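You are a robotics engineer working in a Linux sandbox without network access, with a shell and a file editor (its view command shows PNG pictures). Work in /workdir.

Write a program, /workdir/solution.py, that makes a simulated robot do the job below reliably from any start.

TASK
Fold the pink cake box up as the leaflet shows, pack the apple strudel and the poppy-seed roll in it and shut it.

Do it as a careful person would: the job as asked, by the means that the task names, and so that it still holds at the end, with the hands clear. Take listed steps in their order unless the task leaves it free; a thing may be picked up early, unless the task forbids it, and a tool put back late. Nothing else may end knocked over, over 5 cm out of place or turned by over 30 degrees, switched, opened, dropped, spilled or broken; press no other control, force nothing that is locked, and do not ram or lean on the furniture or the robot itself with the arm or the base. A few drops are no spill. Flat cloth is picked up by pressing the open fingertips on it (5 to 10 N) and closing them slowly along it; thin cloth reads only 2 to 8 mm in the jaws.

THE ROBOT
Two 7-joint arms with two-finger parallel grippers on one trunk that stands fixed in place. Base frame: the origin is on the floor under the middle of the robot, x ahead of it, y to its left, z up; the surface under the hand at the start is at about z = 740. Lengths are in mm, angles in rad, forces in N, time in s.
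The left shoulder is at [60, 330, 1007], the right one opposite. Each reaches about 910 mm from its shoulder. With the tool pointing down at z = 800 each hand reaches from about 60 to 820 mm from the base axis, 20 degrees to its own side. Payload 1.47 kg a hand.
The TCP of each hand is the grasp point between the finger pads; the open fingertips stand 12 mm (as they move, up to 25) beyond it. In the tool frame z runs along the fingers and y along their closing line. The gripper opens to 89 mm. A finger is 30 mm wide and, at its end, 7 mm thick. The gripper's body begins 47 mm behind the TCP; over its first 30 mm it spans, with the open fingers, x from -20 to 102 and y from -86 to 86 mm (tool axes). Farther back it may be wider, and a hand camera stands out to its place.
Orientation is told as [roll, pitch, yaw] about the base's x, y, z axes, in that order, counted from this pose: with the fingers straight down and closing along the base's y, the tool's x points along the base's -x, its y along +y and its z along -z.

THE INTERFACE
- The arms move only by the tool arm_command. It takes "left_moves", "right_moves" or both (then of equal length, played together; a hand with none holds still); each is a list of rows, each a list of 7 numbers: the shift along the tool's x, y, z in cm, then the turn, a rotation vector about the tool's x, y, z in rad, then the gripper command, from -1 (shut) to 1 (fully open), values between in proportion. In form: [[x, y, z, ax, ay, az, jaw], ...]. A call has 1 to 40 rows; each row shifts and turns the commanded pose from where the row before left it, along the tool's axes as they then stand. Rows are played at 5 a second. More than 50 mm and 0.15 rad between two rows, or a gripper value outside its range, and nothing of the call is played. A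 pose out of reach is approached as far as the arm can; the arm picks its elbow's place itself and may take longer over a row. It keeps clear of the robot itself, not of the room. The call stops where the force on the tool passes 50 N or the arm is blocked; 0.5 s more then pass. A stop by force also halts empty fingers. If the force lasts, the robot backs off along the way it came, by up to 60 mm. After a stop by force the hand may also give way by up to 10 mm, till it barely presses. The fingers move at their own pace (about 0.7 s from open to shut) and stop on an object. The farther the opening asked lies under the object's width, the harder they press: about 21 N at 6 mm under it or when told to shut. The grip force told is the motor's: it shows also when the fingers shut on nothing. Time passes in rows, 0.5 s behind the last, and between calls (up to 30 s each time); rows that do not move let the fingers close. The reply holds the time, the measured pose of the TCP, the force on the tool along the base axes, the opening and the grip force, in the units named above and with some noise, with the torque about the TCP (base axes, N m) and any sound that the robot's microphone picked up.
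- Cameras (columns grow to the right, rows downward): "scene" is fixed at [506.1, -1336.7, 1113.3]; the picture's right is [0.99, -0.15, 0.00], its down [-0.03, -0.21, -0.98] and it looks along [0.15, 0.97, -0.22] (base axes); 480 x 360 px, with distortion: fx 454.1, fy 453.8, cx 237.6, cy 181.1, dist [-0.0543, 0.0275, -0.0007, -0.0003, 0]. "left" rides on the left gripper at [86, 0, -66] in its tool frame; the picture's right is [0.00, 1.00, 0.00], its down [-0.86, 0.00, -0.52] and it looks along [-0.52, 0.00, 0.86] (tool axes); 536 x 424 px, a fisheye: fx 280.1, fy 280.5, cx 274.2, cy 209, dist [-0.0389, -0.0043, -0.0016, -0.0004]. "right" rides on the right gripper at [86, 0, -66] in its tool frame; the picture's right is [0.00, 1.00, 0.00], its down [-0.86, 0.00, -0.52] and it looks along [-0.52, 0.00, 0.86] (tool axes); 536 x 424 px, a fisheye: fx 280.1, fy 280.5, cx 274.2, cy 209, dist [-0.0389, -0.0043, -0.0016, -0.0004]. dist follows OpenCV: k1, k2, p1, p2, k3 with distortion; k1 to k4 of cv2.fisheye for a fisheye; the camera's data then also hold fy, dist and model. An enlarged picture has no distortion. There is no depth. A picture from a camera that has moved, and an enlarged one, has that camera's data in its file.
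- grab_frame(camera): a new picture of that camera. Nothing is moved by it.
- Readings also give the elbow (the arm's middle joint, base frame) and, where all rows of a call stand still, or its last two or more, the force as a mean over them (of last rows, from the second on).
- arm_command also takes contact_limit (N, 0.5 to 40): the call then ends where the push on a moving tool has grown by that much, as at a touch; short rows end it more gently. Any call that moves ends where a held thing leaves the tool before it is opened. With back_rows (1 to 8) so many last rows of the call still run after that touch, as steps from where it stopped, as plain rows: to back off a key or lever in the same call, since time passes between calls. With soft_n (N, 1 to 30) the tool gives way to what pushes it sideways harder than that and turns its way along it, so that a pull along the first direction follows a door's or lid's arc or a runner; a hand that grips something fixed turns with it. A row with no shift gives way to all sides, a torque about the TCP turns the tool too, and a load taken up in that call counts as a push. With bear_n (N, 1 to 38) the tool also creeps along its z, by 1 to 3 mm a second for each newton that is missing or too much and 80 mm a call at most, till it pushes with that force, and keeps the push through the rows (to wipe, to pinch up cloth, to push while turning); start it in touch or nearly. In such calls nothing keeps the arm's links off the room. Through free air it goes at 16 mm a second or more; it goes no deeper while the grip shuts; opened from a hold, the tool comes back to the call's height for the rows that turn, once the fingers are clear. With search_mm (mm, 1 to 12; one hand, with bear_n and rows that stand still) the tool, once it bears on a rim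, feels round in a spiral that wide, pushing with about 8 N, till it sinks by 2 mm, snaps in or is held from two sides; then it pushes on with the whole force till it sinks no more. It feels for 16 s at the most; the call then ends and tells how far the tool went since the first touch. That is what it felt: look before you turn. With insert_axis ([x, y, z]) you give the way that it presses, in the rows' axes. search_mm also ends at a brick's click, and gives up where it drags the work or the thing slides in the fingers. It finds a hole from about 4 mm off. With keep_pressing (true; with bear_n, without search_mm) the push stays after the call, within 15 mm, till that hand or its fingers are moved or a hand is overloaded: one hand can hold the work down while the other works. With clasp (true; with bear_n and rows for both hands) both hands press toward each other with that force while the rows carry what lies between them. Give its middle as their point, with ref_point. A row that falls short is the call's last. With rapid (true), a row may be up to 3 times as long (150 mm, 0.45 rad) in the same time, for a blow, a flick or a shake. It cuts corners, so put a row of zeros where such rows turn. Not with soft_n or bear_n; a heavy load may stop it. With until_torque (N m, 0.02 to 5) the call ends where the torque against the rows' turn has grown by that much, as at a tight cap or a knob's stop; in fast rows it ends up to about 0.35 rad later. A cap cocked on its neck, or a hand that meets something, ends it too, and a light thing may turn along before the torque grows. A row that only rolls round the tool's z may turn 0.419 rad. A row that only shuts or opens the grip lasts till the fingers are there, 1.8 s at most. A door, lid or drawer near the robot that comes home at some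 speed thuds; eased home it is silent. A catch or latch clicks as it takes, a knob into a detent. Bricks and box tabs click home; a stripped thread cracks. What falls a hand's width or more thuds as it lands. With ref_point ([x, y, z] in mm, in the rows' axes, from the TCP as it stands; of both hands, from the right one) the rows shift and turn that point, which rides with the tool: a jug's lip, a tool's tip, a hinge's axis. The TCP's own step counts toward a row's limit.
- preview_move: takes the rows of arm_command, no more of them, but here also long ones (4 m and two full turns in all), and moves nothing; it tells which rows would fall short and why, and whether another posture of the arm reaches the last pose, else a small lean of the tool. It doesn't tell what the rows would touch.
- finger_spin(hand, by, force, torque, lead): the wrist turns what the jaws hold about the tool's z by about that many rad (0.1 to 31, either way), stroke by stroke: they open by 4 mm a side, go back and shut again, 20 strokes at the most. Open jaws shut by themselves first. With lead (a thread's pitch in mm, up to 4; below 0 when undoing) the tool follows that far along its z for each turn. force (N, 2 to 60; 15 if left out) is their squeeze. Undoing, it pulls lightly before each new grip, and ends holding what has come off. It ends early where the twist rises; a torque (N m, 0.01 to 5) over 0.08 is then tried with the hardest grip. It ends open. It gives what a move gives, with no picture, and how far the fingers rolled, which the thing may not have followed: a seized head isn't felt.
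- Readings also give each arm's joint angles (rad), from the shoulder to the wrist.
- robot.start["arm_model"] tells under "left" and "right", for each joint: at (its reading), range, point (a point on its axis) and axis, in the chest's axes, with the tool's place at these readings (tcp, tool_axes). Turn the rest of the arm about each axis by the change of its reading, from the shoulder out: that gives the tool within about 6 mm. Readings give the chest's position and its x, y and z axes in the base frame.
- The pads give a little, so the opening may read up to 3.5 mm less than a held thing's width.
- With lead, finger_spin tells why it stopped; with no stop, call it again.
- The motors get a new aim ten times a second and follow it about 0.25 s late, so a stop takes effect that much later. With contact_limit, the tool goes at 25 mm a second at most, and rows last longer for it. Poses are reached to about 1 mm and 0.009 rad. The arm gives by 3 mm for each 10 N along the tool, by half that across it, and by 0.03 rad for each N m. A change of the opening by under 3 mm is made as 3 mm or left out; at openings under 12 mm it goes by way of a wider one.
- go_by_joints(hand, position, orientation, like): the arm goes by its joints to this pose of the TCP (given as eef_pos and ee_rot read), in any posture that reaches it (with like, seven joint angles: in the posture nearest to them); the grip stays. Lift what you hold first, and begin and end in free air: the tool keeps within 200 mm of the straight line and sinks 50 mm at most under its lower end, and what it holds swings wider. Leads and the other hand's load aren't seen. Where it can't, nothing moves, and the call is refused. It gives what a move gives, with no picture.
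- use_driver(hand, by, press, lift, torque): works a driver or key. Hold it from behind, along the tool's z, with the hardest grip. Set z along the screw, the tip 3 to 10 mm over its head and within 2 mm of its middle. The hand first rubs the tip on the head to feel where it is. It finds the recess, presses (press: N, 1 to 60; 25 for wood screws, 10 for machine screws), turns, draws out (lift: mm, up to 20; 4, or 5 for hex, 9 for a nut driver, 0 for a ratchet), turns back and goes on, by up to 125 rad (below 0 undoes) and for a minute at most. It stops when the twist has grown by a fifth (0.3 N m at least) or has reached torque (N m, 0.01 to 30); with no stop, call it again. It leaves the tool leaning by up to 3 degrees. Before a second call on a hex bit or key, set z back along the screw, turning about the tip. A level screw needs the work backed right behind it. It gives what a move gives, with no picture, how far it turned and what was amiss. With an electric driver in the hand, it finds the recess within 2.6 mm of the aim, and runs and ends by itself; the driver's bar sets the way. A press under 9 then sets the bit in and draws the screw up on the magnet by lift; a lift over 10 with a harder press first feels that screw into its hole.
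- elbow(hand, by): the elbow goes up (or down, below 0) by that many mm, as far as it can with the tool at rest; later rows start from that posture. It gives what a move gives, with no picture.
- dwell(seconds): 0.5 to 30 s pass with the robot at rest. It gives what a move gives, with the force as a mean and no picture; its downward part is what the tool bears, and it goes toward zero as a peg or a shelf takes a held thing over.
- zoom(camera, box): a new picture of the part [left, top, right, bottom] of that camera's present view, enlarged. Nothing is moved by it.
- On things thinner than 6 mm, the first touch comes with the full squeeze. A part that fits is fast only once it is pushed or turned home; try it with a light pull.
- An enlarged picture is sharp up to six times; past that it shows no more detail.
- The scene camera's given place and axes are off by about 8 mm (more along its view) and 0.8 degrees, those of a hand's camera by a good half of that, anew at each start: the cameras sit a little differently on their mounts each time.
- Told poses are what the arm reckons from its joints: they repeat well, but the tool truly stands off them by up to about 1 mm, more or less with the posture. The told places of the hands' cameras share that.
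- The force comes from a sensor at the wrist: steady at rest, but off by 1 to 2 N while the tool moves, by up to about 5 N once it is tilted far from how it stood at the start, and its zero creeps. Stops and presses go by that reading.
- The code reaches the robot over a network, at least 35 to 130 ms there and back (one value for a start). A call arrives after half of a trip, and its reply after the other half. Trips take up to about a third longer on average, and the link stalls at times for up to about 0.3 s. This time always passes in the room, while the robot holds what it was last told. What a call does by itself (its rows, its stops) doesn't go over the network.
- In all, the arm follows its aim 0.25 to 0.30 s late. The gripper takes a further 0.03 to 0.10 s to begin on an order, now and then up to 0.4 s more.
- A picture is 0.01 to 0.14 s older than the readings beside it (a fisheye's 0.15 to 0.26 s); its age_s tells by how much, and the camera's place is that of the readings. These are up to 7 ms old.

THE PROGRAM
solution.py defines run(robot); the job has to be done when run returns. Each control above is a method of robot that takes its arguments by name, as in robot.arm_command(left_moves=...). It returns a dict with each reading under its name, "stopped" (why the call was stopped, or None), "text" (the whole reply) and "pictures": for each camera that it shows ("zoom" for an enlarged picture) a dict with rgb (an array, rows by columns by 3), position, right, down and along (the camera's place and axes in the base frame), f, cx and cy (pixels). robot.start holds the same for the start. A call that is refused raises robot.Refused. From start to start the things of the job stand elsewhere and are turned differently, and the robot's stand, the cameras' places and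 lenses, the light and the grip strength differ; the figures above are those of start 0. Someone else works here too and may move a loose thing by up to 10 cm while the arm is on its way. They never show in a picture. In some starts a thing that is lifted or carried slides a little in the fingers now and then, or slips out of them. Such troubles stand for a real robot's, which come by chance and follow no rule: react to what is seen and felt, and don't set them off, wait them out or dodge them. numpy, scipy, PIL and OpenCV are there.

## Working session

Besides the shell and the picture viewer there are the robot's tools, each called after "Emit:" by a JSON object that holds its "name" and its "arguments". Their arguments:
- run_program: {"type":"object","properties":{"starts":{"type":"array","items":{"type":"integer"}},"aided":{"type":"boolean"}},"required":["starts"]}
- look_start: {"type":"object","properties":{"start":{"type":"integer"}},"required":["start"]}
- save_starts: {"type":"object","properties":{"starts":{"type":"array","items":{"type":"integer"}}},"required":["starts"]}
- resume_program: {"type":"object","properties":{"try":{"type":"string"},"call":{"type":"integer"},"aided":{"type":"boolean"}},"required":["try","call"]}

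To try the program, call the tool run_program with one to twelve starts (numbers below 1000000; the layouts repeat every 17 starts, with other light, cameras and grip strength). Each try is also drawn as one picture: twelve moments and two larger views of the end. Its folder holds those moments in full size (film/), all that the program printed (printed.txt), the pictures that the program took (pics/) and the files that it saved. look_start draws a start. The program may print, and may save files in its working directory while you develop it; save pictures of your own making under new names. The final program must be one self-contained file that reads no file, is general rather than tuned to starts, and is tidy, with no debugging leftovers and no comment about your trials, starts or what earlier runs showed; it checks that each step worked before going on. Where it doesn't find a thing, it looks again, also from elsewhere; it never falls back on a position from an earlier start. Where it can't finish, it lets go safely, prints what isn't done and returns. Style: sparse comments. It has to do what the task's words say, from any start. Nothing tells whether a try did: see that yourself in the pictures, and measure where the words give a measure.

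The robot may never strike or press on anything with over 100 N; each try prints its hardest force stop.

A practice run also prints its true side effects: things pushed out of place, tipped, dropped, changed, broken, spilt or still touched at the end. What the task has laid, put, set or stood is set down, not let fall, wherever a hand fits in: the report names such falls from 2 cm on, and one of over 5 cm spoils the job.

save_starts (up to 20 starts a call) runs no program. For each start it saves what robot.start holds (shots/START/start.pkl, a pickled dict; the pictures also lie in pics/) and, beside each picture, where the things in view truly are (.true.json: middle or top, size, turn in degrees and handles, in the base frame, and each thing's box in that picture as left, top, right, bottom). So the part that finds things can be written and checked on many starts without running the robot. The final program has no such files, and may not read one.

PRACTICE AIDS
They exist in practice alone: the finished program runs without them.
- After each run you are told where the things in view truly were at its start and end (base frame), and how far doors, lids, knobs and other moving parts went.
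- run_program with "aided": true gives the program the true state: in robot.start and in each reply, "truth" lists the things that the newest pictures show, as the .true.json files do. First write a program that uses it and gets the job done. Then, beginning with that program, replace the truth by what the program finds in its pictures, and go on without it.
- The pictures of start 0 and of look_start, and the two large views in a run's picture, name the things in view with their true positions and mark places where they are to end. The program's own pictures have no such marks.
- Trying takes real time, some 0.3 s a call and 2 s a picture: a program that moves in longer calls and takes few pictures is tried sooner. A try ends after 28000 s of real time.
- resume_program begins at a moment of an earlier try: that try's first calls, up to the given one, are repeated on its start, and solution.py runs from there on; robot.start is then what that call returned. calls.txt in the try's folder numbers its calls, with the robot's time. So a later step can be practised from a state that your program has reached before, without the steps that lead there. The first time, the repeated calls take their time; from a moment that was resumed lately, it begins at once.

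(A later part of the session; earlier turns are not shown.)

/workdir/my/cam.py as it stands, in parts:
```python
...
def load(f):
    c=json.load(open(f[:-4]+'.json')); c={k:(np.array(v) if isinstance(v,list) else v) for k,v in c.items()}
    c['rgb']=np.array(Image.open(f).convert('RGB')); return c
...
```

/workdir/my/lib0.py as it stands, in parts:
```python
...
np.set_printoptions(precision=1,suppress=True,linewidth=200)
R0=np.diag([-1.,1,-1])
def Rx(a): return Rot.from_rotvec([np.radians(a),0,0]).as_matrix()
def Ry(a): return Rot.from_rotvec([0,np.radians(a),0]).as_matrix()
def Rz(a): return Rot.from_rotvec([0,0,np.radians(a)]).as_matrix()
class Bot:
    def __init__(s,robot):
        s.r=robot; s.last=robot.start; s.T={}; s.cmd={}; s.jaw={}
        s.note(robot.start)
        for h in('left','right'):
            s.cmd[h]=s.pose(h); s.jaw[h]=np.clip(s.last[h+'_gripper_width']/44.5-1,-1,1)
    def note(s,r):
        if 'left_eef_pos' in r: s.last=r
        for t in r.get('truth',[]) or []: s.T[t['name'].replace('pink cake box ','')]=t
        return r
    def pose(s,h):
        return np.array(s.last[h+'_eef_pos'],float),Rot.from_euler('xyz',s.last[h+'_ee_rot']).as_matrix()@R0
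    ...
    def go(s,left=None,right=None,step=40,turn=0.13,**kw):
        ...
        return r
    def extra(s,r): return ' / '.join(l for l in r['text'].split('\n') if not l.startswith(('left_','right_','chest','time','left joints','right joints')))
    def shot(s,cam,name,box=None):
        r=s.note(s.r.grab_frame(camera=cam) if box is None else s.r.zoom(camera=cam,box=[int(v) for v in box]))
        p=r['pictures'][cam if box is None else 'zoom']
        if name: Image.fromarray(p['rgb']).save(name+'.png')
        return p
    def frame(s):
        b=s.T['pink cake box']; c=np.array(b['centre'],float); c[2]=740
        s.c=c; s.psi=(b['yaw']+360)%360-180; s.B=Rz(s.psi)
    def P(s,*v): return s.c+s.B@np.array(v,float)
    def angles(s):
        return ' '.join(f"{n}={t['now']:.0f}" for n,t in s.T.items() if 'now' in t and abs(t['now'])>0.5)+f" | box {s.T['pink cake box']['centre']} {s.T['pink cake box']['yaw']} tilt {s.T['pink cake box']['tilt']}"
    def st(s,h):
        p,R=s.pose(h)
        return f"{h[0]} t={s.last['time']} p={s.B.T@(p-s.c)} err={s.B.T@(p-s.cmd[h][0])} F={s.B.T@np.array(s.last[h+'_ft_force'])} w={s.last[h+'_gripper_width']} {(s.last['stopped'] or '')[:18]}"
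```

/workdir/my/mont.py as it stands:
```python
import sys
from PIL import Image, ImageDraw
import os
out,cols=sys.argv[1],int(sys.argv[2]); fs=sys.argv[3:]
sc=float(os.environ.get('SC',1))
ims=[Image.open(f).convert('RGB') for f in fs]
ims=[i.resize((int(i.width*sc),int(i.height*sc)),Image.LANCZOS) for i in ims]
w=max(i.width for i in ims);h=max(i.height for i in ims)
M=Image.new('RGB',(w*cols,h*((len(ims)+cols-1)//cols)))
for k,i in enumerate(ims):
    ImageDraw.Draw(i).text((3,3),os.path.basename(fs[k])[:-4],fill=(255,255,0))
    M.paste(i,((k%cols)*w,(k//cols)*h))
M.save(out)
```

```bash
cd /workdir; cat > my/kin.py <<'E'
def rotv(v):
    a=np.sqrt(v@v)
    if a<1e-12: return np.eye(3)
    x,y,z=v/a; K=np.array([[0,-z,y],[z,0,-x],[-y,x,0]])
    return np.eye(3)+np.sin(a)*K+(1-np.cos(a))*K@K
def logr(R): return Rot.from_matrix(R).as_rotvec()
class Arm:
    def __init__(s,m,chest):
        s.at=np.array(m['at']); s.lim=np.array(m['range']); s.pt=np.array(m['point'])+chest; s.ax=np.array(m['axis'],float)
        s.ax/=np.linalg.norm(s.ax,axis=1)[:,None]
        s.tcp=np.array(m['tcp'])+chest; s.R=Rot.from_matrix(np.array(m['tool_axes']).T).as_matrix(); s.sg=np.sign(s.ax[0,2])
    def fk(s,q):
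        R=np.eye(3); t=np.zeros(3); P=[];A=[]
        for i in range(7):
            P.append(R@s.pt[i]+t); A.append(R@s.ax[i])
            E=rotv(s.ax[i]*(q[i]-s.at[i])); t=t+R@(s.pt[i]-E@s.pt[i]); R=R@E
        return R@s.tcp+t,R@s.R,np.array(P),np.array(A)
    def ik(s,p,R,q,pull=0.0,it=60):
        q=np.array(q,float)
        for k in range(it):
            p0,R0_,P,A=s.fk(q)
            e=np.r_[(p-p0)/300,logr(R@R0_.T)]
            J=np.vstack([np.cross(A,p0-P).T/300,A.T])
            Ji=J.T@np.linalg.inv(J@J.T+1e-4*np.eye(6))
            d=Ji@e
            if pull and k<it-15:
                g=np.zeros(7); g[2]=-q[2]; g[4]=-0.5*q[4]
                d+=pull*(np.eye(7)-Ji@J)@g
            elif np.abs(e).max()<2e-4: break
            q+=d*min(1,0.4/(np.abs(d).max()+1e-9))
        return q,np.abs(e).max()
    def posture(s,p,R):
        w=p-247*R[:,2]-s.pt[0]; az=np.arctan2(w[1],w[0])
        q7=(az-np.arctan2(R[1,0],R[0,0])+np.pi)%(2*np.pi)-np.pi
        return s.ik(p,R,[s.sg*az,0.3,0,1.5,0,1.2,s.sg*q7],pull=0.4)
E
python3 - <<'E'
s=open('/workdir/my/lib0.py').read()
s=s.replace("class Bot:",open('/workdir/my/kin.py').read()+"class Bot:")
import pickle
m=pickle.load(open('/workdir/shots/0/start.pkl','rb'))['arm_model']
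s=s.replace("        s.note(robot.start)\n","        s.note(robot.start); s.arm={h:Arm(MODEL[h],np.array([0,0,1007.])) for h in('left','right')}\n")
s=s.replace("R0=np.diag","MODEL="+repr(m)+"\nR0=np.diag")
s=s.replace("    def extra(","""    def jump(s,h,p,R):
        q,e=s.arm[h].posture(np.array(p,float),R)
        r=s.note(s.r.go_by_joints(hand=h,position=[float(v) for v in p],orientation=[float(v) for v in Rot.from_matrix(R@R0).as_euler('xyz')],like=[float(v) for v in q]))
        print('jump',h,q.round(2).tolist(),round(e,4),np.array(r[h+'_joint angles']).round(2).tolist(),s.extra(r))
        s.cmd[h]=(np.array(p,float),R)
    def q(s,h): return np.array(s.last[h+'_joint angles']).round(2).tolist()
    def extra(""")
open('/workdir/my/lib0.py','w').write(s)
E
cat my/lib0.py > solution.py; cat >> solution.py <<'E'
def run(robot):
    b=Bot(robot); b.frame(); P=b.P
    RL=b.B@Rx(-25)@Rz(180)@R0
    b.go(left=(None,None,0),right=(None,None,0))
    b.jump('right',[420,-300,950],b.B@Rz(90)@R0)
    b.jump('left',[480,200,950],RL)
    b.go(left=(P(-30,55,60),RL,0))
    b.go(left=(P(-30,55,10),),contact_limit=2,step=3); print(b.st('left'),b.q('left'))
    b.go(left=(b.cmd['left'][0]-[0,0,6],)); print(b.st('left'))
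    RR=b.B@Rz(90)@R0; Y=-50
    b.go(right=(P(-158,Y,50),RR,0))
    b.go(right=(P(-158,Y,10),),contact_limit=2,step=3); print(b.st('right'),b.q('right'))
    z=b.cmd['right'][0][2]-740+0.6
    b.go(right=(P(-158,Y,z),))
    b.go(right=(P(-135,Y,z),),contact_limit=2,step=2); print(b.st('right'))
    x=(b.B.T@(b.cmd['right'][0]-b.c))[0]
    for a in (0,4,8,14,20,30):
        A=np.radians(a)
        b.go(right=(P(x+48*(1-np.cos(A))+1+a*0.03,Y,z+48*np.sin(A)),),step=2); print(a,b.st('right')); print('   ',b.st('left'),b.angles())
    b.shot('scene','a1',[100,130,340,310]); print(b.angles())
    def pt(a,r=38):
        A=np.radians(a)
        return P(-91.5-r*np.cos(A)-1.5*np.sin(A)-7,Y,1.5+r*np.sin(A)+24.4)
    def top(a):
        A=np.radians(a)
        return P(-91.5-48*np.cos(A)-1.5*np.sin(A)-7,Y,1.5+48*np.sin(A)+24.4-6)
    for a in (45,60,75,90):
        b.go(right=(top(a),),step=4); print(a,b.st('right'),b.angles())
    b.go(right=(top(90)-b.B@[55,0,0],)); b.shot('right','a2'); print(b.angles())
    robot.dwell(seconds=10); b.shot('right',None); print(b.angles())
    for a in (105,120,135):
        b.go(right=[(top(60),),(top(90),),(pt(a,40),)],step=8); print(a,b.st('right'),b.angles())
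        b.go(right=(top(90)-b.B@[55,0,0],)); print(b.angles())
    b.shot('right','a3')
    for i in range(3):
        b.note(robot.dwell(seconds=20)); print(b.angles())
E
```

```text
(no output)
```

Emit:
{"name": "run_program", "arguments": {"starts": [0], "aided": true}}

```text
start 0: the program ran to its end; ended at 125 s after 35 calls; force stops 0; side effects: cake box is still touched; picture: runs/007_start0/film.png
truly, at the start (base frame, mm): pink cake box middle [607.0, -113.0, 741.0], turned 175.0 degrees; apple strudel middle [800.0, 210.0, 769.0], turned -145.0 degrees; pink cake box inside top [607.0, -115.0, 743.0], turned 175.0 degrees; poppy-seed roll middle [731.0, 162.0, 769.0], turned -145.0 degrees; pink cake box right front ear middle [502.0, 18.0, 741.0], turned to -0.0 degrees (shut 90.0, open 0.0); pink cake box right back ear middle [482.0, -223.0, 741.0], turned to 0.0 degrees (shut 90.0, open 0.0); pink cake box right side middle [492.0, -104.0, 741.0], turned to 0.0 degrees (shut 90.0, open 0.0); pink cake box inner wall middle [622.0, 61.0, 741.0], turned to 0.0 degrees (shut 90.0, open 0.0); pink cake box right lid wing middle [481.0, -343.0, 741.0], turned to 0.0 degrees (shut 90.0, open 0.0); pink cake box wall top middle [619.0, 34.0, 741.0], turned to -0.0 degrees (shut 90.0, open 0.0); pink cake box front wall middle [617.0, 7.0, 741.0], turned to -0.0 degrees (shut 90.0, open 0.0); pink cake box back wall middle [597.0, -234.0, 741.0], turned to -0.0 degrees (shut 90.0, open 0.0); pink cake box lid middle [587.0, -349.0, 741.0], turned to 0.0 degrees (shut 90.0, open 0.0); cooling board middle [765.0, 186.0, 747.0], turned -145.0 degrees; pink cake box left back ear middle [712.0, -243.0, 741.0], turned to 0.0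 degrees (shut 90.0, open 0.0); pink cake box lid flap middle [578.0, -459.0, 741.0], turned to 0.0 degrees (shut 90.0, open 0.0)
truly, at the end (base frame, mm): pink cake box middle [610.0, -114.0, 741.0], turned 176.0 degrees; apple strudel middle [800.0, 210.0, 769.0], turned -145.0 degrees; pink cake box inside top [610.0, -115.0, 743.0], turned 176.0 degrees; poppy-seed roll middle [731.0, 162.0, 769.0], turned -145.0 degrees; pink cake box front wall middle [619.0, 7.0, 741.0], turned to 0.0 degrees (shut 90.0, open 0.0); pink cake box right side middle [495.0, -105.0, 742.0], turned to 0.0 degrees (shut 90.0, open 0.0); pink cake box wall top middle [621.0, 34.0, 741.0], turned to -0.0 degrees (shut 90.0, open 0.0); pink cake box right back ear middle [486.0, -225.0, 742.0], turned to -0.0 degrees (shut 90.0, open 0.0); pink cake box right front ear middle [504.0, 17.0, 742.0], turned to -0.0 degrees (shut 90.0, open 0.0); pink cake box inner wall middle [623.0, 61.0, 741.0], turned to 0.0 degrees (shut 90.0, open 0.0); pink cake box left side middle [725.0, -122.0, 742.0], turned to 0.0 degrees (shut 90.0, open 0.0); pink cake box left front ear middle [734.0, 0.0, 742.0], turned to -0.0 degrees (shut 90.0, open 0.0); pink cake box back wall middle [601.0, -234.0, 741.0], turned to 0.0 degrees (shut 90.0, open 0.0); pink cake box right lid wing middle [486.0, -344.0, 742.0], turned to 0.0 degrees (shut 90.0, open 0.0); pink cake box left back ear middle [716.0, -242.0, 742.0], turned to 0.0 degrees (shut 90.0, open 0.0); pink cake box lid middle [592.0, -349.0, 741.0], turned to -0.0 degrees (shut 90.0, open 0.0)
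truly, parts that move: pink cake box right front ear turns from 90 (shut) to 0 (open) degrees: -0 at the start, -0 to -0 on the way, -0 at the end; pink cake box right back ear turns from 90 (shut) to 0 (open) degrees: 0 at the start, 0 to 0 on the way, -0 at the end; pink cake box right side turns from 90 (shut) to 0 (open) degrees: 0 at the start, 0 to 0 on the way, 0 at the end; pink cake box inner wall turns from 90 (shut) to 0 (open) degrees: 0 at the start, 0 to 0 on the way, 0 at the end; pink cake box right lid wing turns from 90 (shut) to 0 (open) degrees: 0 at the start, 0 to 0 on the way, 0 at the end; pink cake box wall top turns from 90 (shut) to 0 (open) degrees: -0 at the start, -0 to -0 on the way, -0 at the end; pink cake box front wall turns from 90 (shut) to 0 (open) degrees: -0 at the start, -0 to -0 on the way, 0 at the end; pink cake box back wall turns from 90 (shut) to 0 (open) degrees: -0 at the start, -0 to -0 on the way, 0 at the end
143.1  -50.5   26. ] err=[-0.2 -0.5  0.7] F=[-0.1  0.1  0.2] w=0.0 
    l t=25.4 p=[-28.7  54.6  26.8] err=[ 1.2 -0.2  6. ] F=[ 0.8 -2.3 -0.8] w=0.0   | box [610.0, -114.0, 742.0] 176.0 tilt 0
4 r t=26.4 p=[-143.2  -50.4   29.3] err=[-0.4 -0.4  0.7] F=[-0.2 -0.1 -0.1] w=0.0 
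    l t=26.4 p=[-28.7  54.5  26.8] err=[ 1.2 -0.3  6. ] F=[ 0.9 -2.6 -0.8] w=0.0   | box [610.0, -114.0, 742.0] 176.0 tilt 0
8 r t=27.5 p=[-142.2  -50.5   32.1] err=[ 0.  -0.5  0.1] F=[-0.1 -0.  -0.3] w=0.0 
    l t=27.5 p=[-28.7  54.5  26.8] err=[ 1.2 -0.3  6. ] F=[ 0.6 -2.6 -1. ] w=0.0   | box [610.0, -114.0, 742.0] 176.0 tilt 0
14 r t=28.7 p=[-141.6  -49.9   37.3] err=[-0.5  0.1  0.4] F=[0.1 0.2 0. ] w=0.0 
    l t=28.7 p=[-28.7  54.6  26.9] err=[ 1.2 -0.2  6.1] F=[ 1.  -2.6 -1.1] w=0.0   | box [610.0, -114.0, 742.0] 176.0 tilt 0
20 r t=29.9 p=[-139.9  -50.3   42. ] err=[-0.5 -0.3  0.3] F=[ 0.3  0.  -0.3] w=0.0 
    l t=29.9 p=[-28.7  54.6  26.8] err=[ 1.2 -0.2  6. ] F=[ 0.7 -2.6 -0.8] w=0.0   | box [610.0, -114.0, 742.0] 176.0 tilt 0
30 r t=31.6 p=[-135.7  -50.3   49.1] err=[-0.1 -0.3 -0.2] F=[0.1 0.  0.1] w=0.0 
    l t=31.6 p=[-28.7  54.6  26.8] err=[ 1.2 -0.2  6. ] F=[ 0.6 -2.7 -1. ] w=0.0   | box [610.0, -114.0, 742.0] 176.0 tilt 0
 | box [610.0, -114.0, 742.0] 176.0 tilt 0
45 r t=32.8 p=[-133.7  -50.2   54.6] err=[-0.2 -0.2  0.8] F=[-0.1 -0.1 -0.4] w=0.0   | box [610.0, -114.0, 741.0] 176.0 tilt 0
60 r t=34.3 p=[-124.2  -50.7   61.9] err=[-0.4 -0.7  0.4] F=[ 0.1 -0.1 -0.2] w=0.0   | box [610.0, -114.0, 741.0] 176.0 tilt 0
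75 r t=35.7 p=[-112.3  -50.4   66.4] err=[ 0.  -0.4  0.1] F=[-0.1 -0.  -0.4] w=0.0   | box [610.0, -114.0, 741.0] 176.0 tilt 0
90 r t=37.2 p=[-100.1  -50.2   67.8] err=[-0.1 -0.2 -0.1] F=[-0.1  0.3 -0.1] w=0.0   | box [610.0, -114.0, 741.0] 176.0 tilt 0
 | box [610.0, -114.0, 741.0] 176.0 tilt 0
 | box [610.0, -114.0, 741.0] 176.0 tilt 0
105 r t=51.9 p=[-90.1 -50.1  64.5] err=[-0.5 -0.1 -0. ] F=[ 0.1  0.  -0.2] w=0.0   | box [610.0, -114.0, 741.0] 176.0 tilt 0
 | box [610.0, -114.0, 741.0] 176.0 tilt 0
120 r t=55.9 p=[-80.1 -50.   60.3] err=[-0.4  0.  -0.2] F=[-0.2  0.3 -0.2] w=0.0   | box [610.0, -114.0, 741.0] 176.0 tilt 0
 | box [610.0, -114.0, 741.0] 176.0 tilt 0
135 r t=61.5 p=[-72.4 -49.   54.4] err=[-1.1  1.   0.2] F=[-0.   0.1  0. ] w=0.0   | box [610.0, -114.0, 741.0] 176.0 tilt 0
 | box [610.0, -114.0, 741.0] 176.0 tilt 0
 | box [610.0, -114.0, 741.0] 176.0 tilt 0
 | box [610.0, -114.0, 741.0] 176.0 tilt 0
 | box [610.0, -114.0, 741.0] 176.0 tilt 0
```

```bash
cd /workdir; cd runs/007*; cut -c1-250 printed.txt | head -24; python3 ../../my/mont.py ../../my/m.png 3 a?.png
```

```text
jump right [0.08, -0.35, -0.0, 2.44, 0.0, 1.05, 1.74] 0.0 [0.08, -0.35, 0.0, 2.44, 0.0, 1.05, 1.74] 
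jump left [0.13, -0.09, -0.02, 2.23, 0.51, 1.05, -0.25] 0.0 [0.26, -0.09, -0.15, 2.23, 0.5, 1.05, -0.24] 
l t=16.0 p=[-29.9  54.8  26.8] err=[0. 0. 0.] F=[ 0.8 -2.3  0. ] w=0.0 stopped in row 13  [0.5, 0.76, 0.06, 1.62, 0.6, 0.65, -0.01]
l t=16.8 p=[-29.   54.6  26. ] err=[ 0.9 -0.2  5.2] F=[-2.3 -0.7  7.1] w=0.0 
r t=21.4 p=[-159.5  -49.7   24.7] err=[0. 0. 0.] F=[ 0.3 -0.1 -0.1] w=0.0 stopped in row 10  [0.25, 0.25, 0.18, 2.42, -0.09, 0.48, 2.16]
r t=24.6 p=[-144.   -50.2   24.7] err=[0. 0. 0.] F=[ 0.1 -0.1 -0.1] w=0.0 stopped in row 9 (
0 r t=25.4 p=[-143.1  -50.5   26. ] err=[-0.2 -0.5  0.7] F=[-0.1  0.1  0.2] w=0.0 
    l t=25.4 p=[-28.7  54.6  26.8] err=[ 1.2 -0.2  6. ] F=[ 0.8 -2.3 -0.8] w=0.0   | box [610.0, -114.0, 742.0] 176.0 tilt 0
4 r t=26.4 p=[-143.2  -50.4   29.3] err=[-0.4 -0.4  0.7] F=[-0.2 -0.1 -0.1] w=0.0 
    l t=26.4 p=[-28.7  54.5  26.8] err=[ 1.2 -0.3  6. ] F=[ 0.9 -2.6 -0.8] w=0.0   | box [610.0, -114.0, 742.0] 176.0 tilt 0
8 r t=27.5 p=[-142.2  -50.5   32.1] err=[ 0.  -0.5  0.1] F=[-0.1 -0.  -0.3] w=0.0 
    l t=27.5 p=[-28.7  54.5  26.8] err=[ 1.2 -0.3  6. ] F=[ 0.6 -2.6 -1. ] w=0.0   | box [610.0, -114.0, 742.0] 176.0 tilt 0
14 r t=28.7 p=[-141.6  -49.9   37.3] err=[-0.5  0.1  0.4] F=[0.1 0.2 0. ] w=0.0 
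    l t=28.7 p=[-28.7  54.6  26.9] err=[ 1.2 -0.2  6.1] F=[ 1.  -2.6 -1.1] w=0.0   | box [610.0, -114.0, 742.0] 176.0 tilt 0
20 r t=29.9 p=[-139.9  -50.3   42. ] err=[-0.5 -0.3  0.3] F=[ 0.3  0.  -0.3] w=0.0 
    l t=29.9 p=[-28.7  54.6  26.8] err=[ 1.2 -0.2  6. ] F=[ 0.7 -2.6 -0.8] w=0.0   | box [610.0, -114.0, 742.0] 176.0 tilt 0
30 r t=31.6 p=[-135.7  -50.3   49.1] err=[-0.1 -0.3 -0.2] F=[0.1 0.  0.1] w=0.0 
    l t=31.6 p=[-28.7  54.6  26.8] err=[ 1.2 -0.2  6. ] F=[ 0.6 -2.7 -1. ] w=0.0   | box [610.0, -114.0, 742.0] 176.0 tilt 0
 | box [610.0, -114.0, 742.0] 176.0 tilt 0
45 r t=32.8 p=[-133.7  -50.2   54.6] err=[-0.2 -0.2  0.8] F=[-0.1 -0.1 -0.4] w=0.0   | box [610.0, -114.0, 741.0] 176.0 tilt 0
60 r t=34.3 p=[-124.2  -50.7   61.9] err=[-0.4 -0.7  0.4] F=[ 0.1 -0.1 -0.2] w=0.0   | box [610.0, -114.0, 741.0] 176.0 tilt 0
75 r t=35.7 p=[-112.3  -50.4   66.4] err=[ 0.  -0.4  0.1] F=[-0.1 -0.  -0.4] w=0.0   | box [610.0, -114.0, 741.0] 176.0 tilt 0
90 r t=37.2 p=[-100.1  -50.2   67.8] err=[-0.1 -0.2 -0.1] F=[-0.1  0.3 -0.1] w=0.0   | box [610.0, -114.0, 741.0] 176.0 tilt 0
 | box [610.0, -114.0, 741.0] 176.0 tilt 0
```

View /workdir/my/m.png

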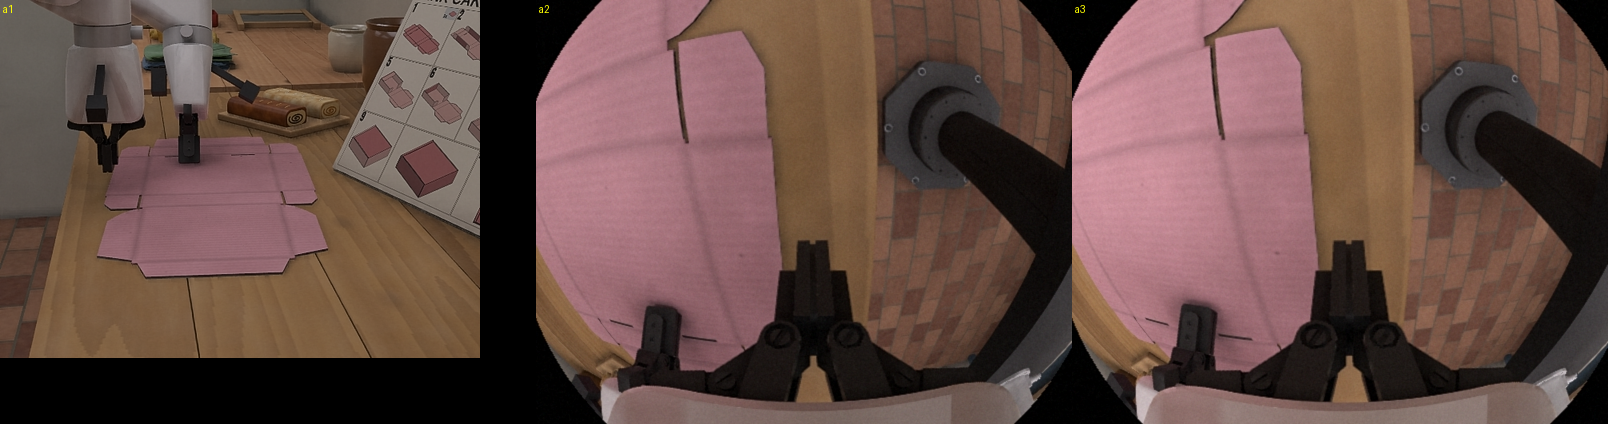

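```bash
cd /workdir; python3 - <<'E'
s=open('/workdir/my/lib0.py').read()
s=s.replace("    def extra(","""    def press(s,h,n,d=(0,0,-1),rows=6,keep=True):
        ax=s.cmd[h][1].T@np.array(d,float)
        r=s.note(s.r.arm_command(**{h+'_moves':[[0,0,0,0,0,0,float(s.jaw[h])]]*rows},bear_n=n,insert_axis=[float(v) for v in ax],**({'keep_pressing':True} if keep else {})))
        s.cmd[h]=s.pose(h); return r
    def extra(""")
s=s.replace("""    def angles(s):
        return ' '.join(f"{n}={t['now']:.0f}" for""","""    def angles(s):
        return ' '.join(f"{n.replace('right','R').replace('left','L').replace('front','f').replace('back','b').replace(' ','')}={t['now']:.0f}" for""")
open('/workdir/my/lib0.py','w').write(s)
E
cat my/lib0.py > solution.py; cat >> solution.py <<'E'
def run(robot):
    b=Bot(robot); b.frame(); P=b.P
    r=b.press('left',15); print(b.st('left'),b.extra(r))
    RR=b.B@Rz(90)@R0; Y=-50
    z=25.2
    b.go(right=[(P(-158,Y,50),RR,0),(P(-152,Y,z),)])
    b.go(right=(P(-135,Y,z),),contact_limit=2,step=2); print(b.st('right'),b.st('left'))
    x=(b.B.T@(b.cmd['right'][0]-b.c))[0]
    for a in (0,4,8,14,20,30):
        A=np.radians(a)
        b.go(right=(P(x+48*(1-np.cos(A))+1+a*0.03,Y,z+48*np.sin(A)),),step=2); print(a,b.st('right'),b.angles()); 
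    print('   ',b.st('left'))
    b.shot('scene','a1',[100,130,340,310]); print(b.angles())
    def pt(a,r=38):
        A=np.radians(a)
        return P(-91.5-r*np.cos(A)-1.5*np.sin(A)-7,Y,1.5+r*np.sin(A)+24.4)
    def top(a):
        A=np.radians(a)
        return P(-91.5-48*np.cos(A)-1.5*np.sin(A)-7,Y,1.5+48*np.sin(A)+24.4-6)
    for a in (45,60,75,90):
        b.go(right=(top(a),),step=4); print(a,b.st('right'),b.angles())
    b.go(right=(top(90)-b.B@[55,0,0],)); b.shot('right','a2'); print(b.angles())
    b.note(robot.dwell(seconds=10)); print(b.angles())
    for a in (105,120,135):
        b.go(right=[(top(60),),(top(90),),(pt(a,40),)],step=8); print(a,b.st('right'),b.angles())
        b.go(right=(top(90)-b.B@[55,0,0],)); print(b.angles())
    b.shot('right','a3')
    for i in range(2):
        b.note(robot.dwell(seconds=20)); print(b.angles())
E
head -8 runs/007*/calls.txt
```

```text
1 1.4 s arm_command
2 6.9 s go_by_joints
3 10.5 s go_by_joints
4 12.8 s arm_command
5 16.0 s arm_command
6 16.8 s arm_command
7 18.7 s arm_command
8 21.4 s arm_command
```

Emit:
{"name": "resume_program", "arguments": {"try": "007_start0", "call": 5, "aided": true}}

```text
start 0: the program ran to its end; ended at 100 s after 26 calls; force stops 0; side effects: cake box is still touched; picture: runs/008_start0/film.png
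truly, at the start (base frame, mm): pink cake box middle [607.0, -113.0, 741.0], turned 175.0 degrees; apple strudel middle [800.0, 210.0, 769.0], turned -145.0 degrees; pink cake box inside top [607.0, -115.0, 743.0], turned 175.0 degrees; poppy-seed roll middle [731.0, 162.0, 769.0], turned -145.0 degrees; pink cake box right front ear middle [502.0, 18.0, 741.0], turned to -0.0 degrees (shut 90.0, open 0.0); pink cake box right back ear middle [482.0, -223.0, 741.0], turned to 0.0 degrees (shut 90.0, open 0.0); pink cake box right side middle [492.0, -104.0, 741.0], turned to 0.0 degrees (shut 90.0, open 0.0); pink cake box inner wall middle [622.0, 61.0, 741.0], turned to 0.0 degrees (shut 90.0, open 0.0); pink cake box right lid wing middle [481.0, -343.0, 741.0], turned to 0.0 degrees (shut 90.0, open 0.0); pink cake box wall top middle [619.0, 34.0, 741.0], turned to -0.0 degrees (shut 90.0, open 0.0); pink cake box front wall middle [617.0, 7.0, 741.0], turned to -0.0 degrees (shut 90.0, open 0.0); pink cake box back wall middle [597.0, -234.0, 741.0], turned to -0.0 degrees (shut 90.0, open 0.0); pink cake box lid middle [587.0, -349.0, 741.0], turned to 0.0 degrees (shut 90.0, open 0.0); cooling board middle [765.0, 186.0, 747.0], turned -145.0 degrees; pink cake box left back ear middle [712.0, -243.0, 741.0], turned to 0.0 degrees (shut 90.0, open 0.0); pink cake box lid flap middle [578.0, -459.0, 741.0], turned to 0.0 degrees (shut 90.0, open 0.0)
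truly, at the end (base frame, mm): pink cake box middle [610.0, -115.0, 741.0], turned 175.0 degrees; apple strudel middle [800.0, 210.0, 769.0], turned -145.0 degrees; pink cake box inside top [610.0, -117.0, 743.0], turned 175.0 degrees; poppy-seed roll middle [731.0, 162.0, 769.0], turned -145.0 degrees; pink cake box front wall middle [620.0, 5.0, 741.0], turned to 0.0 degrees (shut 90.0, open 0.0); pink cake box right side middle [495.0, -105.0, 742.0], turned to 0.3 degrees (shut 90.0, open 0.0); pink cake box wall top middle [623.0, 32.0, 742.0], turned to -0.0 degrees (shut 90.0, open 0.0); pink cake box right back ear middle [485.0, -225.0, 742.0], turned to 0.0 degrees (shut 90.0, open 0.0); pink cake box right front ear middle [505.0, 16.0, 742.0], turned to 0.0 degrees (shut 90.0, open 0.0); pink cake box inner wall middle [625.0, 59.0, 742.0], turned to -0.0 degrees (shut 90.0, open 0.0); pink cake box left side middle [725.0, -125.0, 741.0], turned to 0.0 degrees (shut 90.0, open 0.0); pink cake box left front ear middle [735.0, -3.0, 742.0], turned to 0.0 degrees (shut 90.0, open 0.0); pink cake box back wall middle [600.0, -236.0, 741.0], turned to 0.0 degrees (shut 90.0, open 0.0); pink cake box right lid wing middle [484.0, -345.0, 742.0], turned to 0.0 degrees (shut 90.0, open 0.0); pink cake box left back ear middle [715.0, -245.0, 742.0], turned to 0.0 degrees (shut 90.0, open 0.0); pink cake box lid middle [590.0, -351.0, 742.0], turned to -0.0 degrees (shut 90.0, open 0.0)
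truly, parts that move: pink cake box right front ear turns from 90 (shut) to 0 (open) degrees: -0 at the start, -0 to -0 on the way, 0 at the end; pink cake box right back ear turns from 90 (shut) to 0 (open) degrees: 0 at the start, 0 to 0 on the way, 0 at the end; pink cake box right side turns from 90 (shut) to 0 (open) degrees: 0 at the start, 0 to 0.7 on the way, 0.3 at the end; pink cake box inner wall turns from 90 (shut) to 0 (open) degrees: 0 at the start, 0 to 0 on the way, -0 at the end; pink cake box right lid wing turns from 90 (shut) to 0 (open) degrees: 0 at the start, 0 to 0 on the way, 0 at the end; pink cake box wall top turns from 90 (shut) to 0 (open) degrees: -0 at the start, -0 to -0 on the way, -0 at the end; pink cake box front wall turns from 90 (shut) to 0 (open) degrees: -0 at the start, -0 to -0 on the way, 0 at the end; pink cake box back wall turns from 90 (shut) to 0 (open) degrees: -0 at the start, -0 to -0 on the way, 0 at the end
l t=17.8 p=[-28.3  55.   25.3] err=[0. 0. 0.] F=[-5.1  1.3 14.6] w=0.0  
r t=21.9 p=[-143.1  -49.5   26.9] err=[0. 0. 0.] F=[ 1.4 -0.4  2.4] w=0.0 stopped in row 6 ( l t=21.9 p=[-28.   54.9  25.3] err=[ 0.3 -0.2  0. ] F=[-4.2  0.6 14.1] w=0.0 stopped in row 6 (
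0 r t=22.9 p=[-144.   -49.4   24.5] err=[-1.9  0.6 -0.7] F=[-2.3  0.2  2.1] w=0.0   | box [609.0, -115.0, 741.0] 175.0 tilt 0
4 r t=23.9 p=[-142.9  -49.8   27.5] err=[-1.   0.2 -1. ] F=[-0.2 -0.1  0. ] w=0.0  Rside=1 | box [609.0, -115.0, 741.0] 175.0 tilt 0
8 r t=25.0 p=[-143.   -49.8   30.6] err=[-1.6  0.2 -1.3] F=[ 0.  -0.1 -0.3] w=0.0   | box [609.0, -115.0, 741.0] 175.0 tilt 0
14 r t=26.2 p=[-141.9  -50.    35.4] err=[-1.6  0.  -1.4] F=[ 0.2  0.1 -0.6] w=0.0   | box [609.0, -115.0, 741.0] 175.0 tilt 0
20 r t=27.4 p=[-139.5  -50.2   40. ] err=[-0.8 -0.2 -1.6] F=[ 0.  -0.2  0. ] w=0.0   | box [609.0, -115.0, 741.0] 175.0 tilt 0
30 r t=29.1 p=[-135.3  -50.    47.8] err=[-0.5  0.  -1.4] F=[0.1 0.1 0. ] w=0.0   | box [609.0, -115.0, 741.0] 175.0 tilt 0
    l t=29.1 p=[-27.3  54.5  25.4] err=[ 1.  -0.5  0.1] F=[-4.4  0.  15.2] w=0.0 
 | box [609.0, -115.0, 741.0] 175.0 tilt 0
45 r t=30.3 p=[-133.9  -50.1   52.3] err=[-0.4 -0.1 -1.5] F=[ 0.2  0.  -0.2] w=0.0   | box [609.0, -115.0, 741.0] 175.0 tilt 0
60 r t=31.8 p=[-124.3  -50.9   59.5] err=[-0.5 -0.9 -2. ] F=[ 0.2  0.1 -0.2] w=0.0   | box [609.0, -115.0, 741.0] 175.0 tilt 0
75 r t=33.2 p=[-113.3  -50.9   64. ] err=[-0.9 -0.9 -2.3] F=[-0.3 -0.  -0.1] w=0.0   | box [609.0, -115.0, 741.0] 175.0 tilt 0
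90 r t=34.7 p=[-100.3  -49.9   66.1] err=[-0.3  0.1 -1.8] F=[-0.1 -0.1  0. ] w=0.0   | box [609.0, -115.0, 741.0] 175.0 tilt 0
 | box [609.0, -115.0, 741.0] 175.0 tilt 0
 | box [610.0, -115.0, 741.0] 175.0 tilt 0
105 r t=49.3 p=[-89.7 -50.3  63. ] err=[-0.1 -0.3 -1.5] F=[ 0.  -0.1 -0.1] w=0.0   | box [610.0, -115.0, 741.0] 175.0 tilt 0
 | box [610.0, -115.0, 741.0] 175.0 tilt 0
120 r t=53.3 p=[-79.4 -50.7  58.8] err=[ 0.4 -0.7 -1.7] F=[0.2 0.1 0. ] w=0.0   | box [610.0, -115.0, 741.0] 175.0 tilt 0
 | box [610.0, -115.0, 741.0] 175.0 tilt 0
135 r t=57.4 p=[-70.9 -50.5  52.5] err=[ 0.4 -0.5 -1.7] F=[ 0.1  0.1 -0.1] w=0.0   | box [610.0, -115.0, 741.0] 175.0 tilt 0
 | box [610.0, -115.0, 741.0] 175.0 tilt 0
 | box [610.0, -115.0, 741.0] 175.0 tilt 0
 | box [610.0, -115.0, 741.0] 175.0 tilt 0
```

```bash
cd /workdir; cd runs/008*; cut -c1-250 printed.txt | head -4; python3 ../../my/mont.py ../../my/m.png 3 a?.png
```

```text
l t=17.8 p=[-28.3  55.   25.3] err=[0. 0. 0.] F=[-5.1  1.3 14.6] w=0.0  
r t=21.9 p=[-143.1  -49.5   26.9] err=[0. 0. 0.] F=[ 1.4 -0.4  2.4] w=0.0 stopped in row 6 ( l t=21.9 p=[-28.   54.9  25.3] err=[ 0.3 -0.2  0. ] F=[-4.2  0.6 14.1] w=0.0 stopped in row 6 (
0 r t=22.9 p=[-144.   -49.4   24.5] err=[-1.9  0.6 -0.7] F=[-2.3  0.2  2.1] w=0.0   | box [609.0, -115.0, 741.0] 175.0 tilt 0
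4 r t=23.9 p=[-142.9  -49.8   27.5] err=[-1.   0.2 -1. ] F=[-0.2 -0.1  0. ] w=0.0  Rside=1 | box [609.0, -115.0, 741.0] 175.0 tilt 0
```

View /workdir/my/m.png

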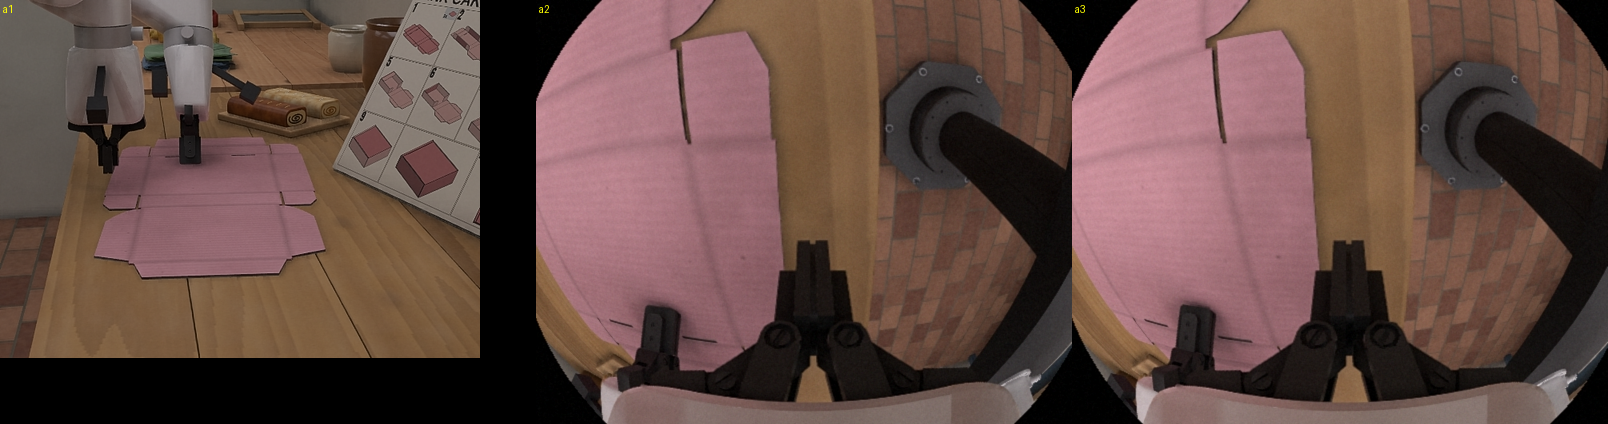

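```bash
cd /workdir; python3 - <<'E'
s=open('/workdir/my/lib0.py').read()
s=s.replace("    def extra(","""    def bear(s,h,n,d,moves,**kw):
        R=s.cmd[h][1]
        rows=[[*[float(v) for v in R.T@np.array(m,float)/10],0,0,0,float(s.jaw[h])] for m in moves]
        r=s.note(s.r.arm_command(**{h+'_moves':rows},bear_n=n,insert_axis=[float(v) for v in R.T@np.array(d,float)],**kw))
        s.cmd[h]=s.pose(h); return r
    def extra(""")
s=s.replace("class Bot:","def tip(w): return np.sqrt(3025-(w/2-9)**2)-29.9\nclass Bot:")
open('/workdir/my/lib0.py','w').write(s)
E
cat my/lib0.py > solution.py; cat >> solution.py <<'E'
def run(robot):
    b=Bot(robot); b.frame(); P=b.P
    r=b.press('left',18); print(b.st('left'),b.extra(r))
    Y=-50; X=b.B[:,0]; Z=np.array([0,0,1.])
    for name,w,tilt,N in (('back',0,0,5),('pad',30,8,4),('pad',30,8,7)):
        b.frame()
        RR=b.B@Ry(-tilt)@Rz(90)@R0
        off=RR[:,2]*tip(w)+(b.B@Ry(-tilt))[:,0]*(7 if w==0 else -w/2)
        b.go(right=[(P(-165,Y,70),RR,w),(P(-144,Y,6)-off,)])
        b.go(right=(P(-144,Y,-5)-off,),contact_limit=1.5,step=2); print(name,b.st('right'))
        b.go(right=(b.cmd['right'][0]-0.6*Z,)); print(b.st('right'))
        r=b.bear('right',N,X,[[0,0,0]]*4); print(b.st('right'),b.extra(r))
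        for k in range(4):
            r=b.bear('right',N,X,[Z*1.0]*3); print(k,b.st('right'),b.angles(),b.extra(r))
            if b.T['right side']['now']>30 or np.linalg.norm(r['right_ft_force'])<0.5: break
        if b.T['right side']['now']>5: break
    print('   ',b.st('left'))
    b.shot('scene','a1',[100,130,340,310]); print(b.angles())
E
```

```text
(no output)
```

Emit:
{"name": "resume_program", "arguments": {"try": "007_start0", "call": 5, "aided": true}}

```text
start 0: the program ran to its end; ended at 48 s after 24 calls; force stops 0; side effects: cake box is still touched; cake box right side is still touched; picture: runs/009_start0/film.png
truly, at the start (base frame, mm): pink cake box middle [607.0, -113.0, 741.0], turned 175.0 degrees; apple strudel middle [800.0, 210.0, 769.0], turned -145.0 degrees; pink cake box inside top [607.0, -115.0, 743.0], turned 175.0 degrees; poppy-seed roll middle [731.0, 162.0, 769.0], turned -145.0 degrees; pink cake box right front ear middle [502.0, 18.0, 741.0], turned to -0.0 degrees (shut 90.0, open 0.0); pink cake box right back ear middle [482.0, -223.0, 741.0], turned to 0.0 degrees (shut 90.0, open 0.0); pink cake box right side middle [492.0, -104.0, 741.0], turned to 0.0 degrees (shut 90.0, open 0.0); pink cake box inner wall middle [622.0, 61.0, 741.0], turned to 0.0 degrees (shut 90.0, open 0.0); pink cake box right lid wing middle [481.0, -343.0, 741.0], turned to 0.0 degrees (shut 90.0, open 0.0); pink cake box wall top middle [619.0, 34.0, 741.0], turned to -0.0 degrees (shut 90.0, open 0.0); pink cake box front wall middle [617.0, 7.0, 741.0], turned to -0.0 degrees (shut 90.0, open 0.0); pink cake box back wall middle [597.0, -234.0, 741.0], turned to -0.0 degrees (shut 90.0, open 0.0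); pink cake box lid middle [587.0, -349.0, 741.0], turned to 0.0 degrees (shut 90.0, open 0.0); cooling board middle [765.0, 186.0, 747.0], turned -145.0 degrees; pink cake box left back ear middle [712.0, -243.0, 741.0], turned to 0.0 degrees (shut 90.0, open 0.0); pink cake box lid flap middle [578.0, -459.0, 741.0], turned to 0.0 degrees (shut 90.0, open 0.0)
truly, at the end (base frame, mm): pink cake box middle [614.0, -116.0, 741.0], turned 176.0 degrees; apple strudel middle [800.0, 210.0, 769.0], turned -145.0 degrees; pink cake box inside top [614.0, -117.0, 743.0], turned 176.0 degrees; poppy-seed roll middle [731.0, 162.0, 769.0], turned -145.0 degrees; pink cake box right side middle [499.0, -108.0, 745.0], turned to 8.5 degrees (shut 90.0, open 0.0); pink cake box front wall middle [622.0, 5.0, 741.0], turned to 0.0 degrees (shut 90.0, open 0.0); pink cake box right back ear middle [492.0, -228.0, 745.0], turned to 0.0 degrees (shut 90.0, open 0.0); pink cake box wall top middle [624.0, 32.0, 742.0], turned to -0.0 degrees (shut 90.0, open 0.0); pink cake box right front ear middle [507.0, 14.0, 745.0], turned to 0.0 degrees (shut 90.0, open 0.0); pink cake box inner wall middle [625.0, 59.0, 742.0], turned to -0.0 degrees (shut 90.0, open 0.0); pink cake box back wall middle [606.0, -236.0, 741.0], turned to 0.0 degrees (shut 90.0, open 0.0); pink cake box left side middle [730.0, -123.0, 742.0], turned to 0.0 degrees (shut 90.0, open 0.0); pink cake box left front ear middle [737.0, -1.0, 742.0], turned to 0.0 degrees (shut 90.0, open 0.0); pink cake box right lid wing middle [493.0, -348.0, 742.0], turned to 0.0 degrees (shut 90.0, open 0.0); pink cake box lid middle [599.0, -351.0, 742.0], turned to -0.0 degrees (shut 90.0, open 0.0); pink cake box left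 back ear middle [722.0, -243.0, 742.0], turned to 0.0 degrees (shut 90.0, open 0.0)
truly, parts that move: pink cake box right front ear turns from 90 (shut) to 0 (open) degrees: -0 at the start, -0 to -0 on the way, 0 at the end; pink cake box right back ear turns from 90 (shut) to 0 (open) degrees: 0 at the start, 0 to 0 on the way, 0 at the end; pink cake box right side turns from 90 (shut) to 0 (open) degrees: 0 at the start, 0 to 8.5 on the way, 8.5 at the end; pink cake box inner wall turns from 90 (shut) to 0 (open) degrees: 0 at the start, 0 to 0 on the way, -0 at the end; pink cake box right lid wing turns from 90 (shut) to 0 (open) degrees: 0 at the start, 0 to 0 on the way, 0 at the end; pink cake box wall top turns from 90 (shut) to 0 (open) degrees: -0 at the start, -0 to -0 on the way, -0 at the end; pink cake box front wall turns from 90 (shut) to 0 (open) degrees: -0 at the start, -0 to -0 on the way, 0 at the end; pink cake box back wall turns from 90 (shut) to 0 (open) degrees: -0 at the start, -0 to -0 on the way, 0 at the end
l t=17.8 p=[-28.   54.8  25.2] err=[0. 0. 0.] F=[-6.3  1.4 18.8] w=0.0  
back r t=21.7 p=[-151.9  -49.5   24.7] err=[0. 0. 0.] F=[ 0.  -0.2  0.1] w=0.0 stopped in row 5 (
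r t=22.6 p=[-151.1  -50.2   24.5] err=[ 0.8 -0.6  0.4] F=[-0.6  0.9  1.4] w=0.0 
r t=24.0 p=[-146.8  -50.3   24.5] err=[0. 0. 0.] F=[-1.6  0.2  2.8] w=0.0  
0 r t=25.3 p=[-144.3  -50.9   26.2] err=[0. 0. 0.] F=[-3.1 -1.5 -0.4] w=0.0  Rside=2 | box [610.0, -115.0, 741.0] 175.0 tilt 0 
1 r t=26.5 p=[-143.2  -51.3   27.9] err=[0. 0. 0.] F=[-3.2 -1.  -1.5] w=0.0  Rside=4 | box [611.0, -115.0, 741.0] 175.0 tilt 0 
2 r t=27.8 p=[-139.4  -50.1   32.7] err=[0. 0. 0.] F=[ 0.   0.  -0.2] w=0.0  Rside=1 | box [611.0, -115.0, 741.0] 175.0 tilt 0 
pad r t=30.8 p=[-132.5  -50.    27.8] err=[0. 0. 0.] F=[ 0.2 -0.3 -0.1] w=30.0 stopped in row 5 (
r t=31.8 p=[-132.6  -49.8   27.6] err=[-0.   0.2  0.4] F=[0.9 0.1 1.2] w=29.7 
r t=33.2 p=[-130.1  -49.7   27.5] err=[0. 0. 0.] F=[-1.9 -0.1  3.6] w=30.5  
0 r t=34.5 p=[-127.5  -50.4   29.2] err=[0. 0. 0.] F=[-2.3 -0.3 -1.2] w=30.5  Rside=2 | box [611.0, -116.0, 741.0] 175.0 tilt 0 
1 r t=35.7 p=[-126.3  -50.5   31.2] err=[0. 0. 0.] F=[-3.7 -1.3 -1.6] w=30.8  Rside=4 | box [611.0, -116.0, 741.0] 175.0 tilt 0 
2 r t=37.0 p=[-123.4  -50.    36.3] err=[0. 0. 0.] F=[ 0.1  0.3 -0.1] w=30.0  Rside=1 | box [611.0, -116.0, 741.0] 175.0 tilt 0 
pad r t=40.1 p=[-133.3  -49.7   27.5] err=[0. 0. 0.] F=[ 0.3 -0.1  0. ] w=30.0 stopped in row 5 (
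r t=41.1 p=[-133.2  -49.6   27.4] err=[0.1 0.1 0.5] F=[0.7 0.1 1.6] w=29.7 
r t=42.7 p=[-126.7  -49.4   27.5] err=[0. 0. 0.] F=[-3.4 -0.2  4.1] w=30.8  
0 r t=43.9 p=[-125.8  -49.9   27.5] err=[0. 0. 0.] F=[-4.1  0.4 -0.3] w=30.8  Rside=1 | box [612.0, -116.0, 741.0] 176.0 tilt 0 
1 r t=45.2 p=[-124.3  -50.3   29.2] err=[0. 0. 0.] F=[-5.  -0.6 -1.1] w=31.3  Rside=3 | box [613.0, -116.0, 741.0] 176.0 tilt 0 
2 r t=46.4 p=[-122.8  -50.7   32.2] err=[0. 0. 0.] F=[-5.1  0.1 -2.2] w=31.3  Rside=6 | box [614.0, -116.0, 741.0] 176.0 tilt 0 
3 r t=47.6 p=[-122.   -51.    34.5] err=[0. 0. 0.] F=[-5.  -1.2 -3. ] w=31.3  Rside=8 | box [614.0, -116.0, 741.0] 176.0 tilt 0 
    l t=47.6 p=[-27.8  55.2  25.2] err=[ 4.3 -1.2  0. ] F=[ 1.1 -2.4 17.1] w=0.0 
Rside=8 | box [614.0, -116.0, 741.0] 176.0 tilt 0
```

```bash
cd /workdir; cat my/lib0.py > solution.py; cat >> solution.py <<'E'
def run(robot):
    b=Bot(robot); b.frame(); P=b.P
    r=b.press('left',30); print(b.st('left'),b.extra(r))
    Y=-40; X=b.B[:,0]; Z=np.array([0,0,1.])
    w,tilt,N=0,0,11
    RR=b.B@Ry(-tilt)@Rz(90)@R0
    off=RR[:,2]*tip(w)+(b.B@Ry(-tilt))[:,0]*(7 if w==0 else -w/2)
    b.go(right=[(P(-165,Y,70),RR,w),(P(-144,Y,6)-off,)])
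    b.go(right=(P(-144,Y,-5)-off,),contact_limit=1.5,step=2); print(b.st('right'))
    b.go(right=(b.cmd['right'][0]-0.6*Z,)); print(b.st('right'))
    r=b.bear('right',N,X,[[0,0,0]]*4); print(b.st('right'),b.extra(r))
    for k in range(8):
        r=b.bear('right',N,X,[Z*1.5]*3); print(k,b.st('right'),b.angles(),b.extra(r))
        if b.T['right side']['now']>25 or np.linalg.norm(r['right_ft_force'])<0.5: break
    print('   ',b.st('left'))
    b.shot('scene','a1',[100,130,340,310]); print(b.angles()); b.frame()
    def pt(a,r=38):
        A=np.radians(a)
        return P(-91.5-r*np.cos(A)-1.5*np.sin(A)-7,Y,1.5+r*np.sin(A)+24.4)
    def top(a):
        A=np.radians(a)
        return P(-91.5-48*np.cos(A)-1.5*np.sin(A)-7,Y,1.5+48*np.sin(A)+24.4-6)
    for a in (35,45,60,75,90):
        b.go(right=(top(a),),step=4); print(a,b.st('right'),b.angles())
    b.go(right=(top(90)-b.B@[55,0,0],)); b.shot('right','a2'); print(b.angles())
    b.note(robot.dwell(seconds=10)); print(b.angles())
    for a in (105,120,135):
        b.go(right=[(top(60),),(top(90),),(pt(a,40),)],step=8); print(a,b.st('right'),b.angles())
        b.go(right=(top(90)-b.B@[55,0,0],)); print(b.angles())
    b.shot('right','a3')
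    for i in range(2):
        b.note(robot.dwell(seconds=20)); print(b.angles())
E
```

```text
(no output)
```

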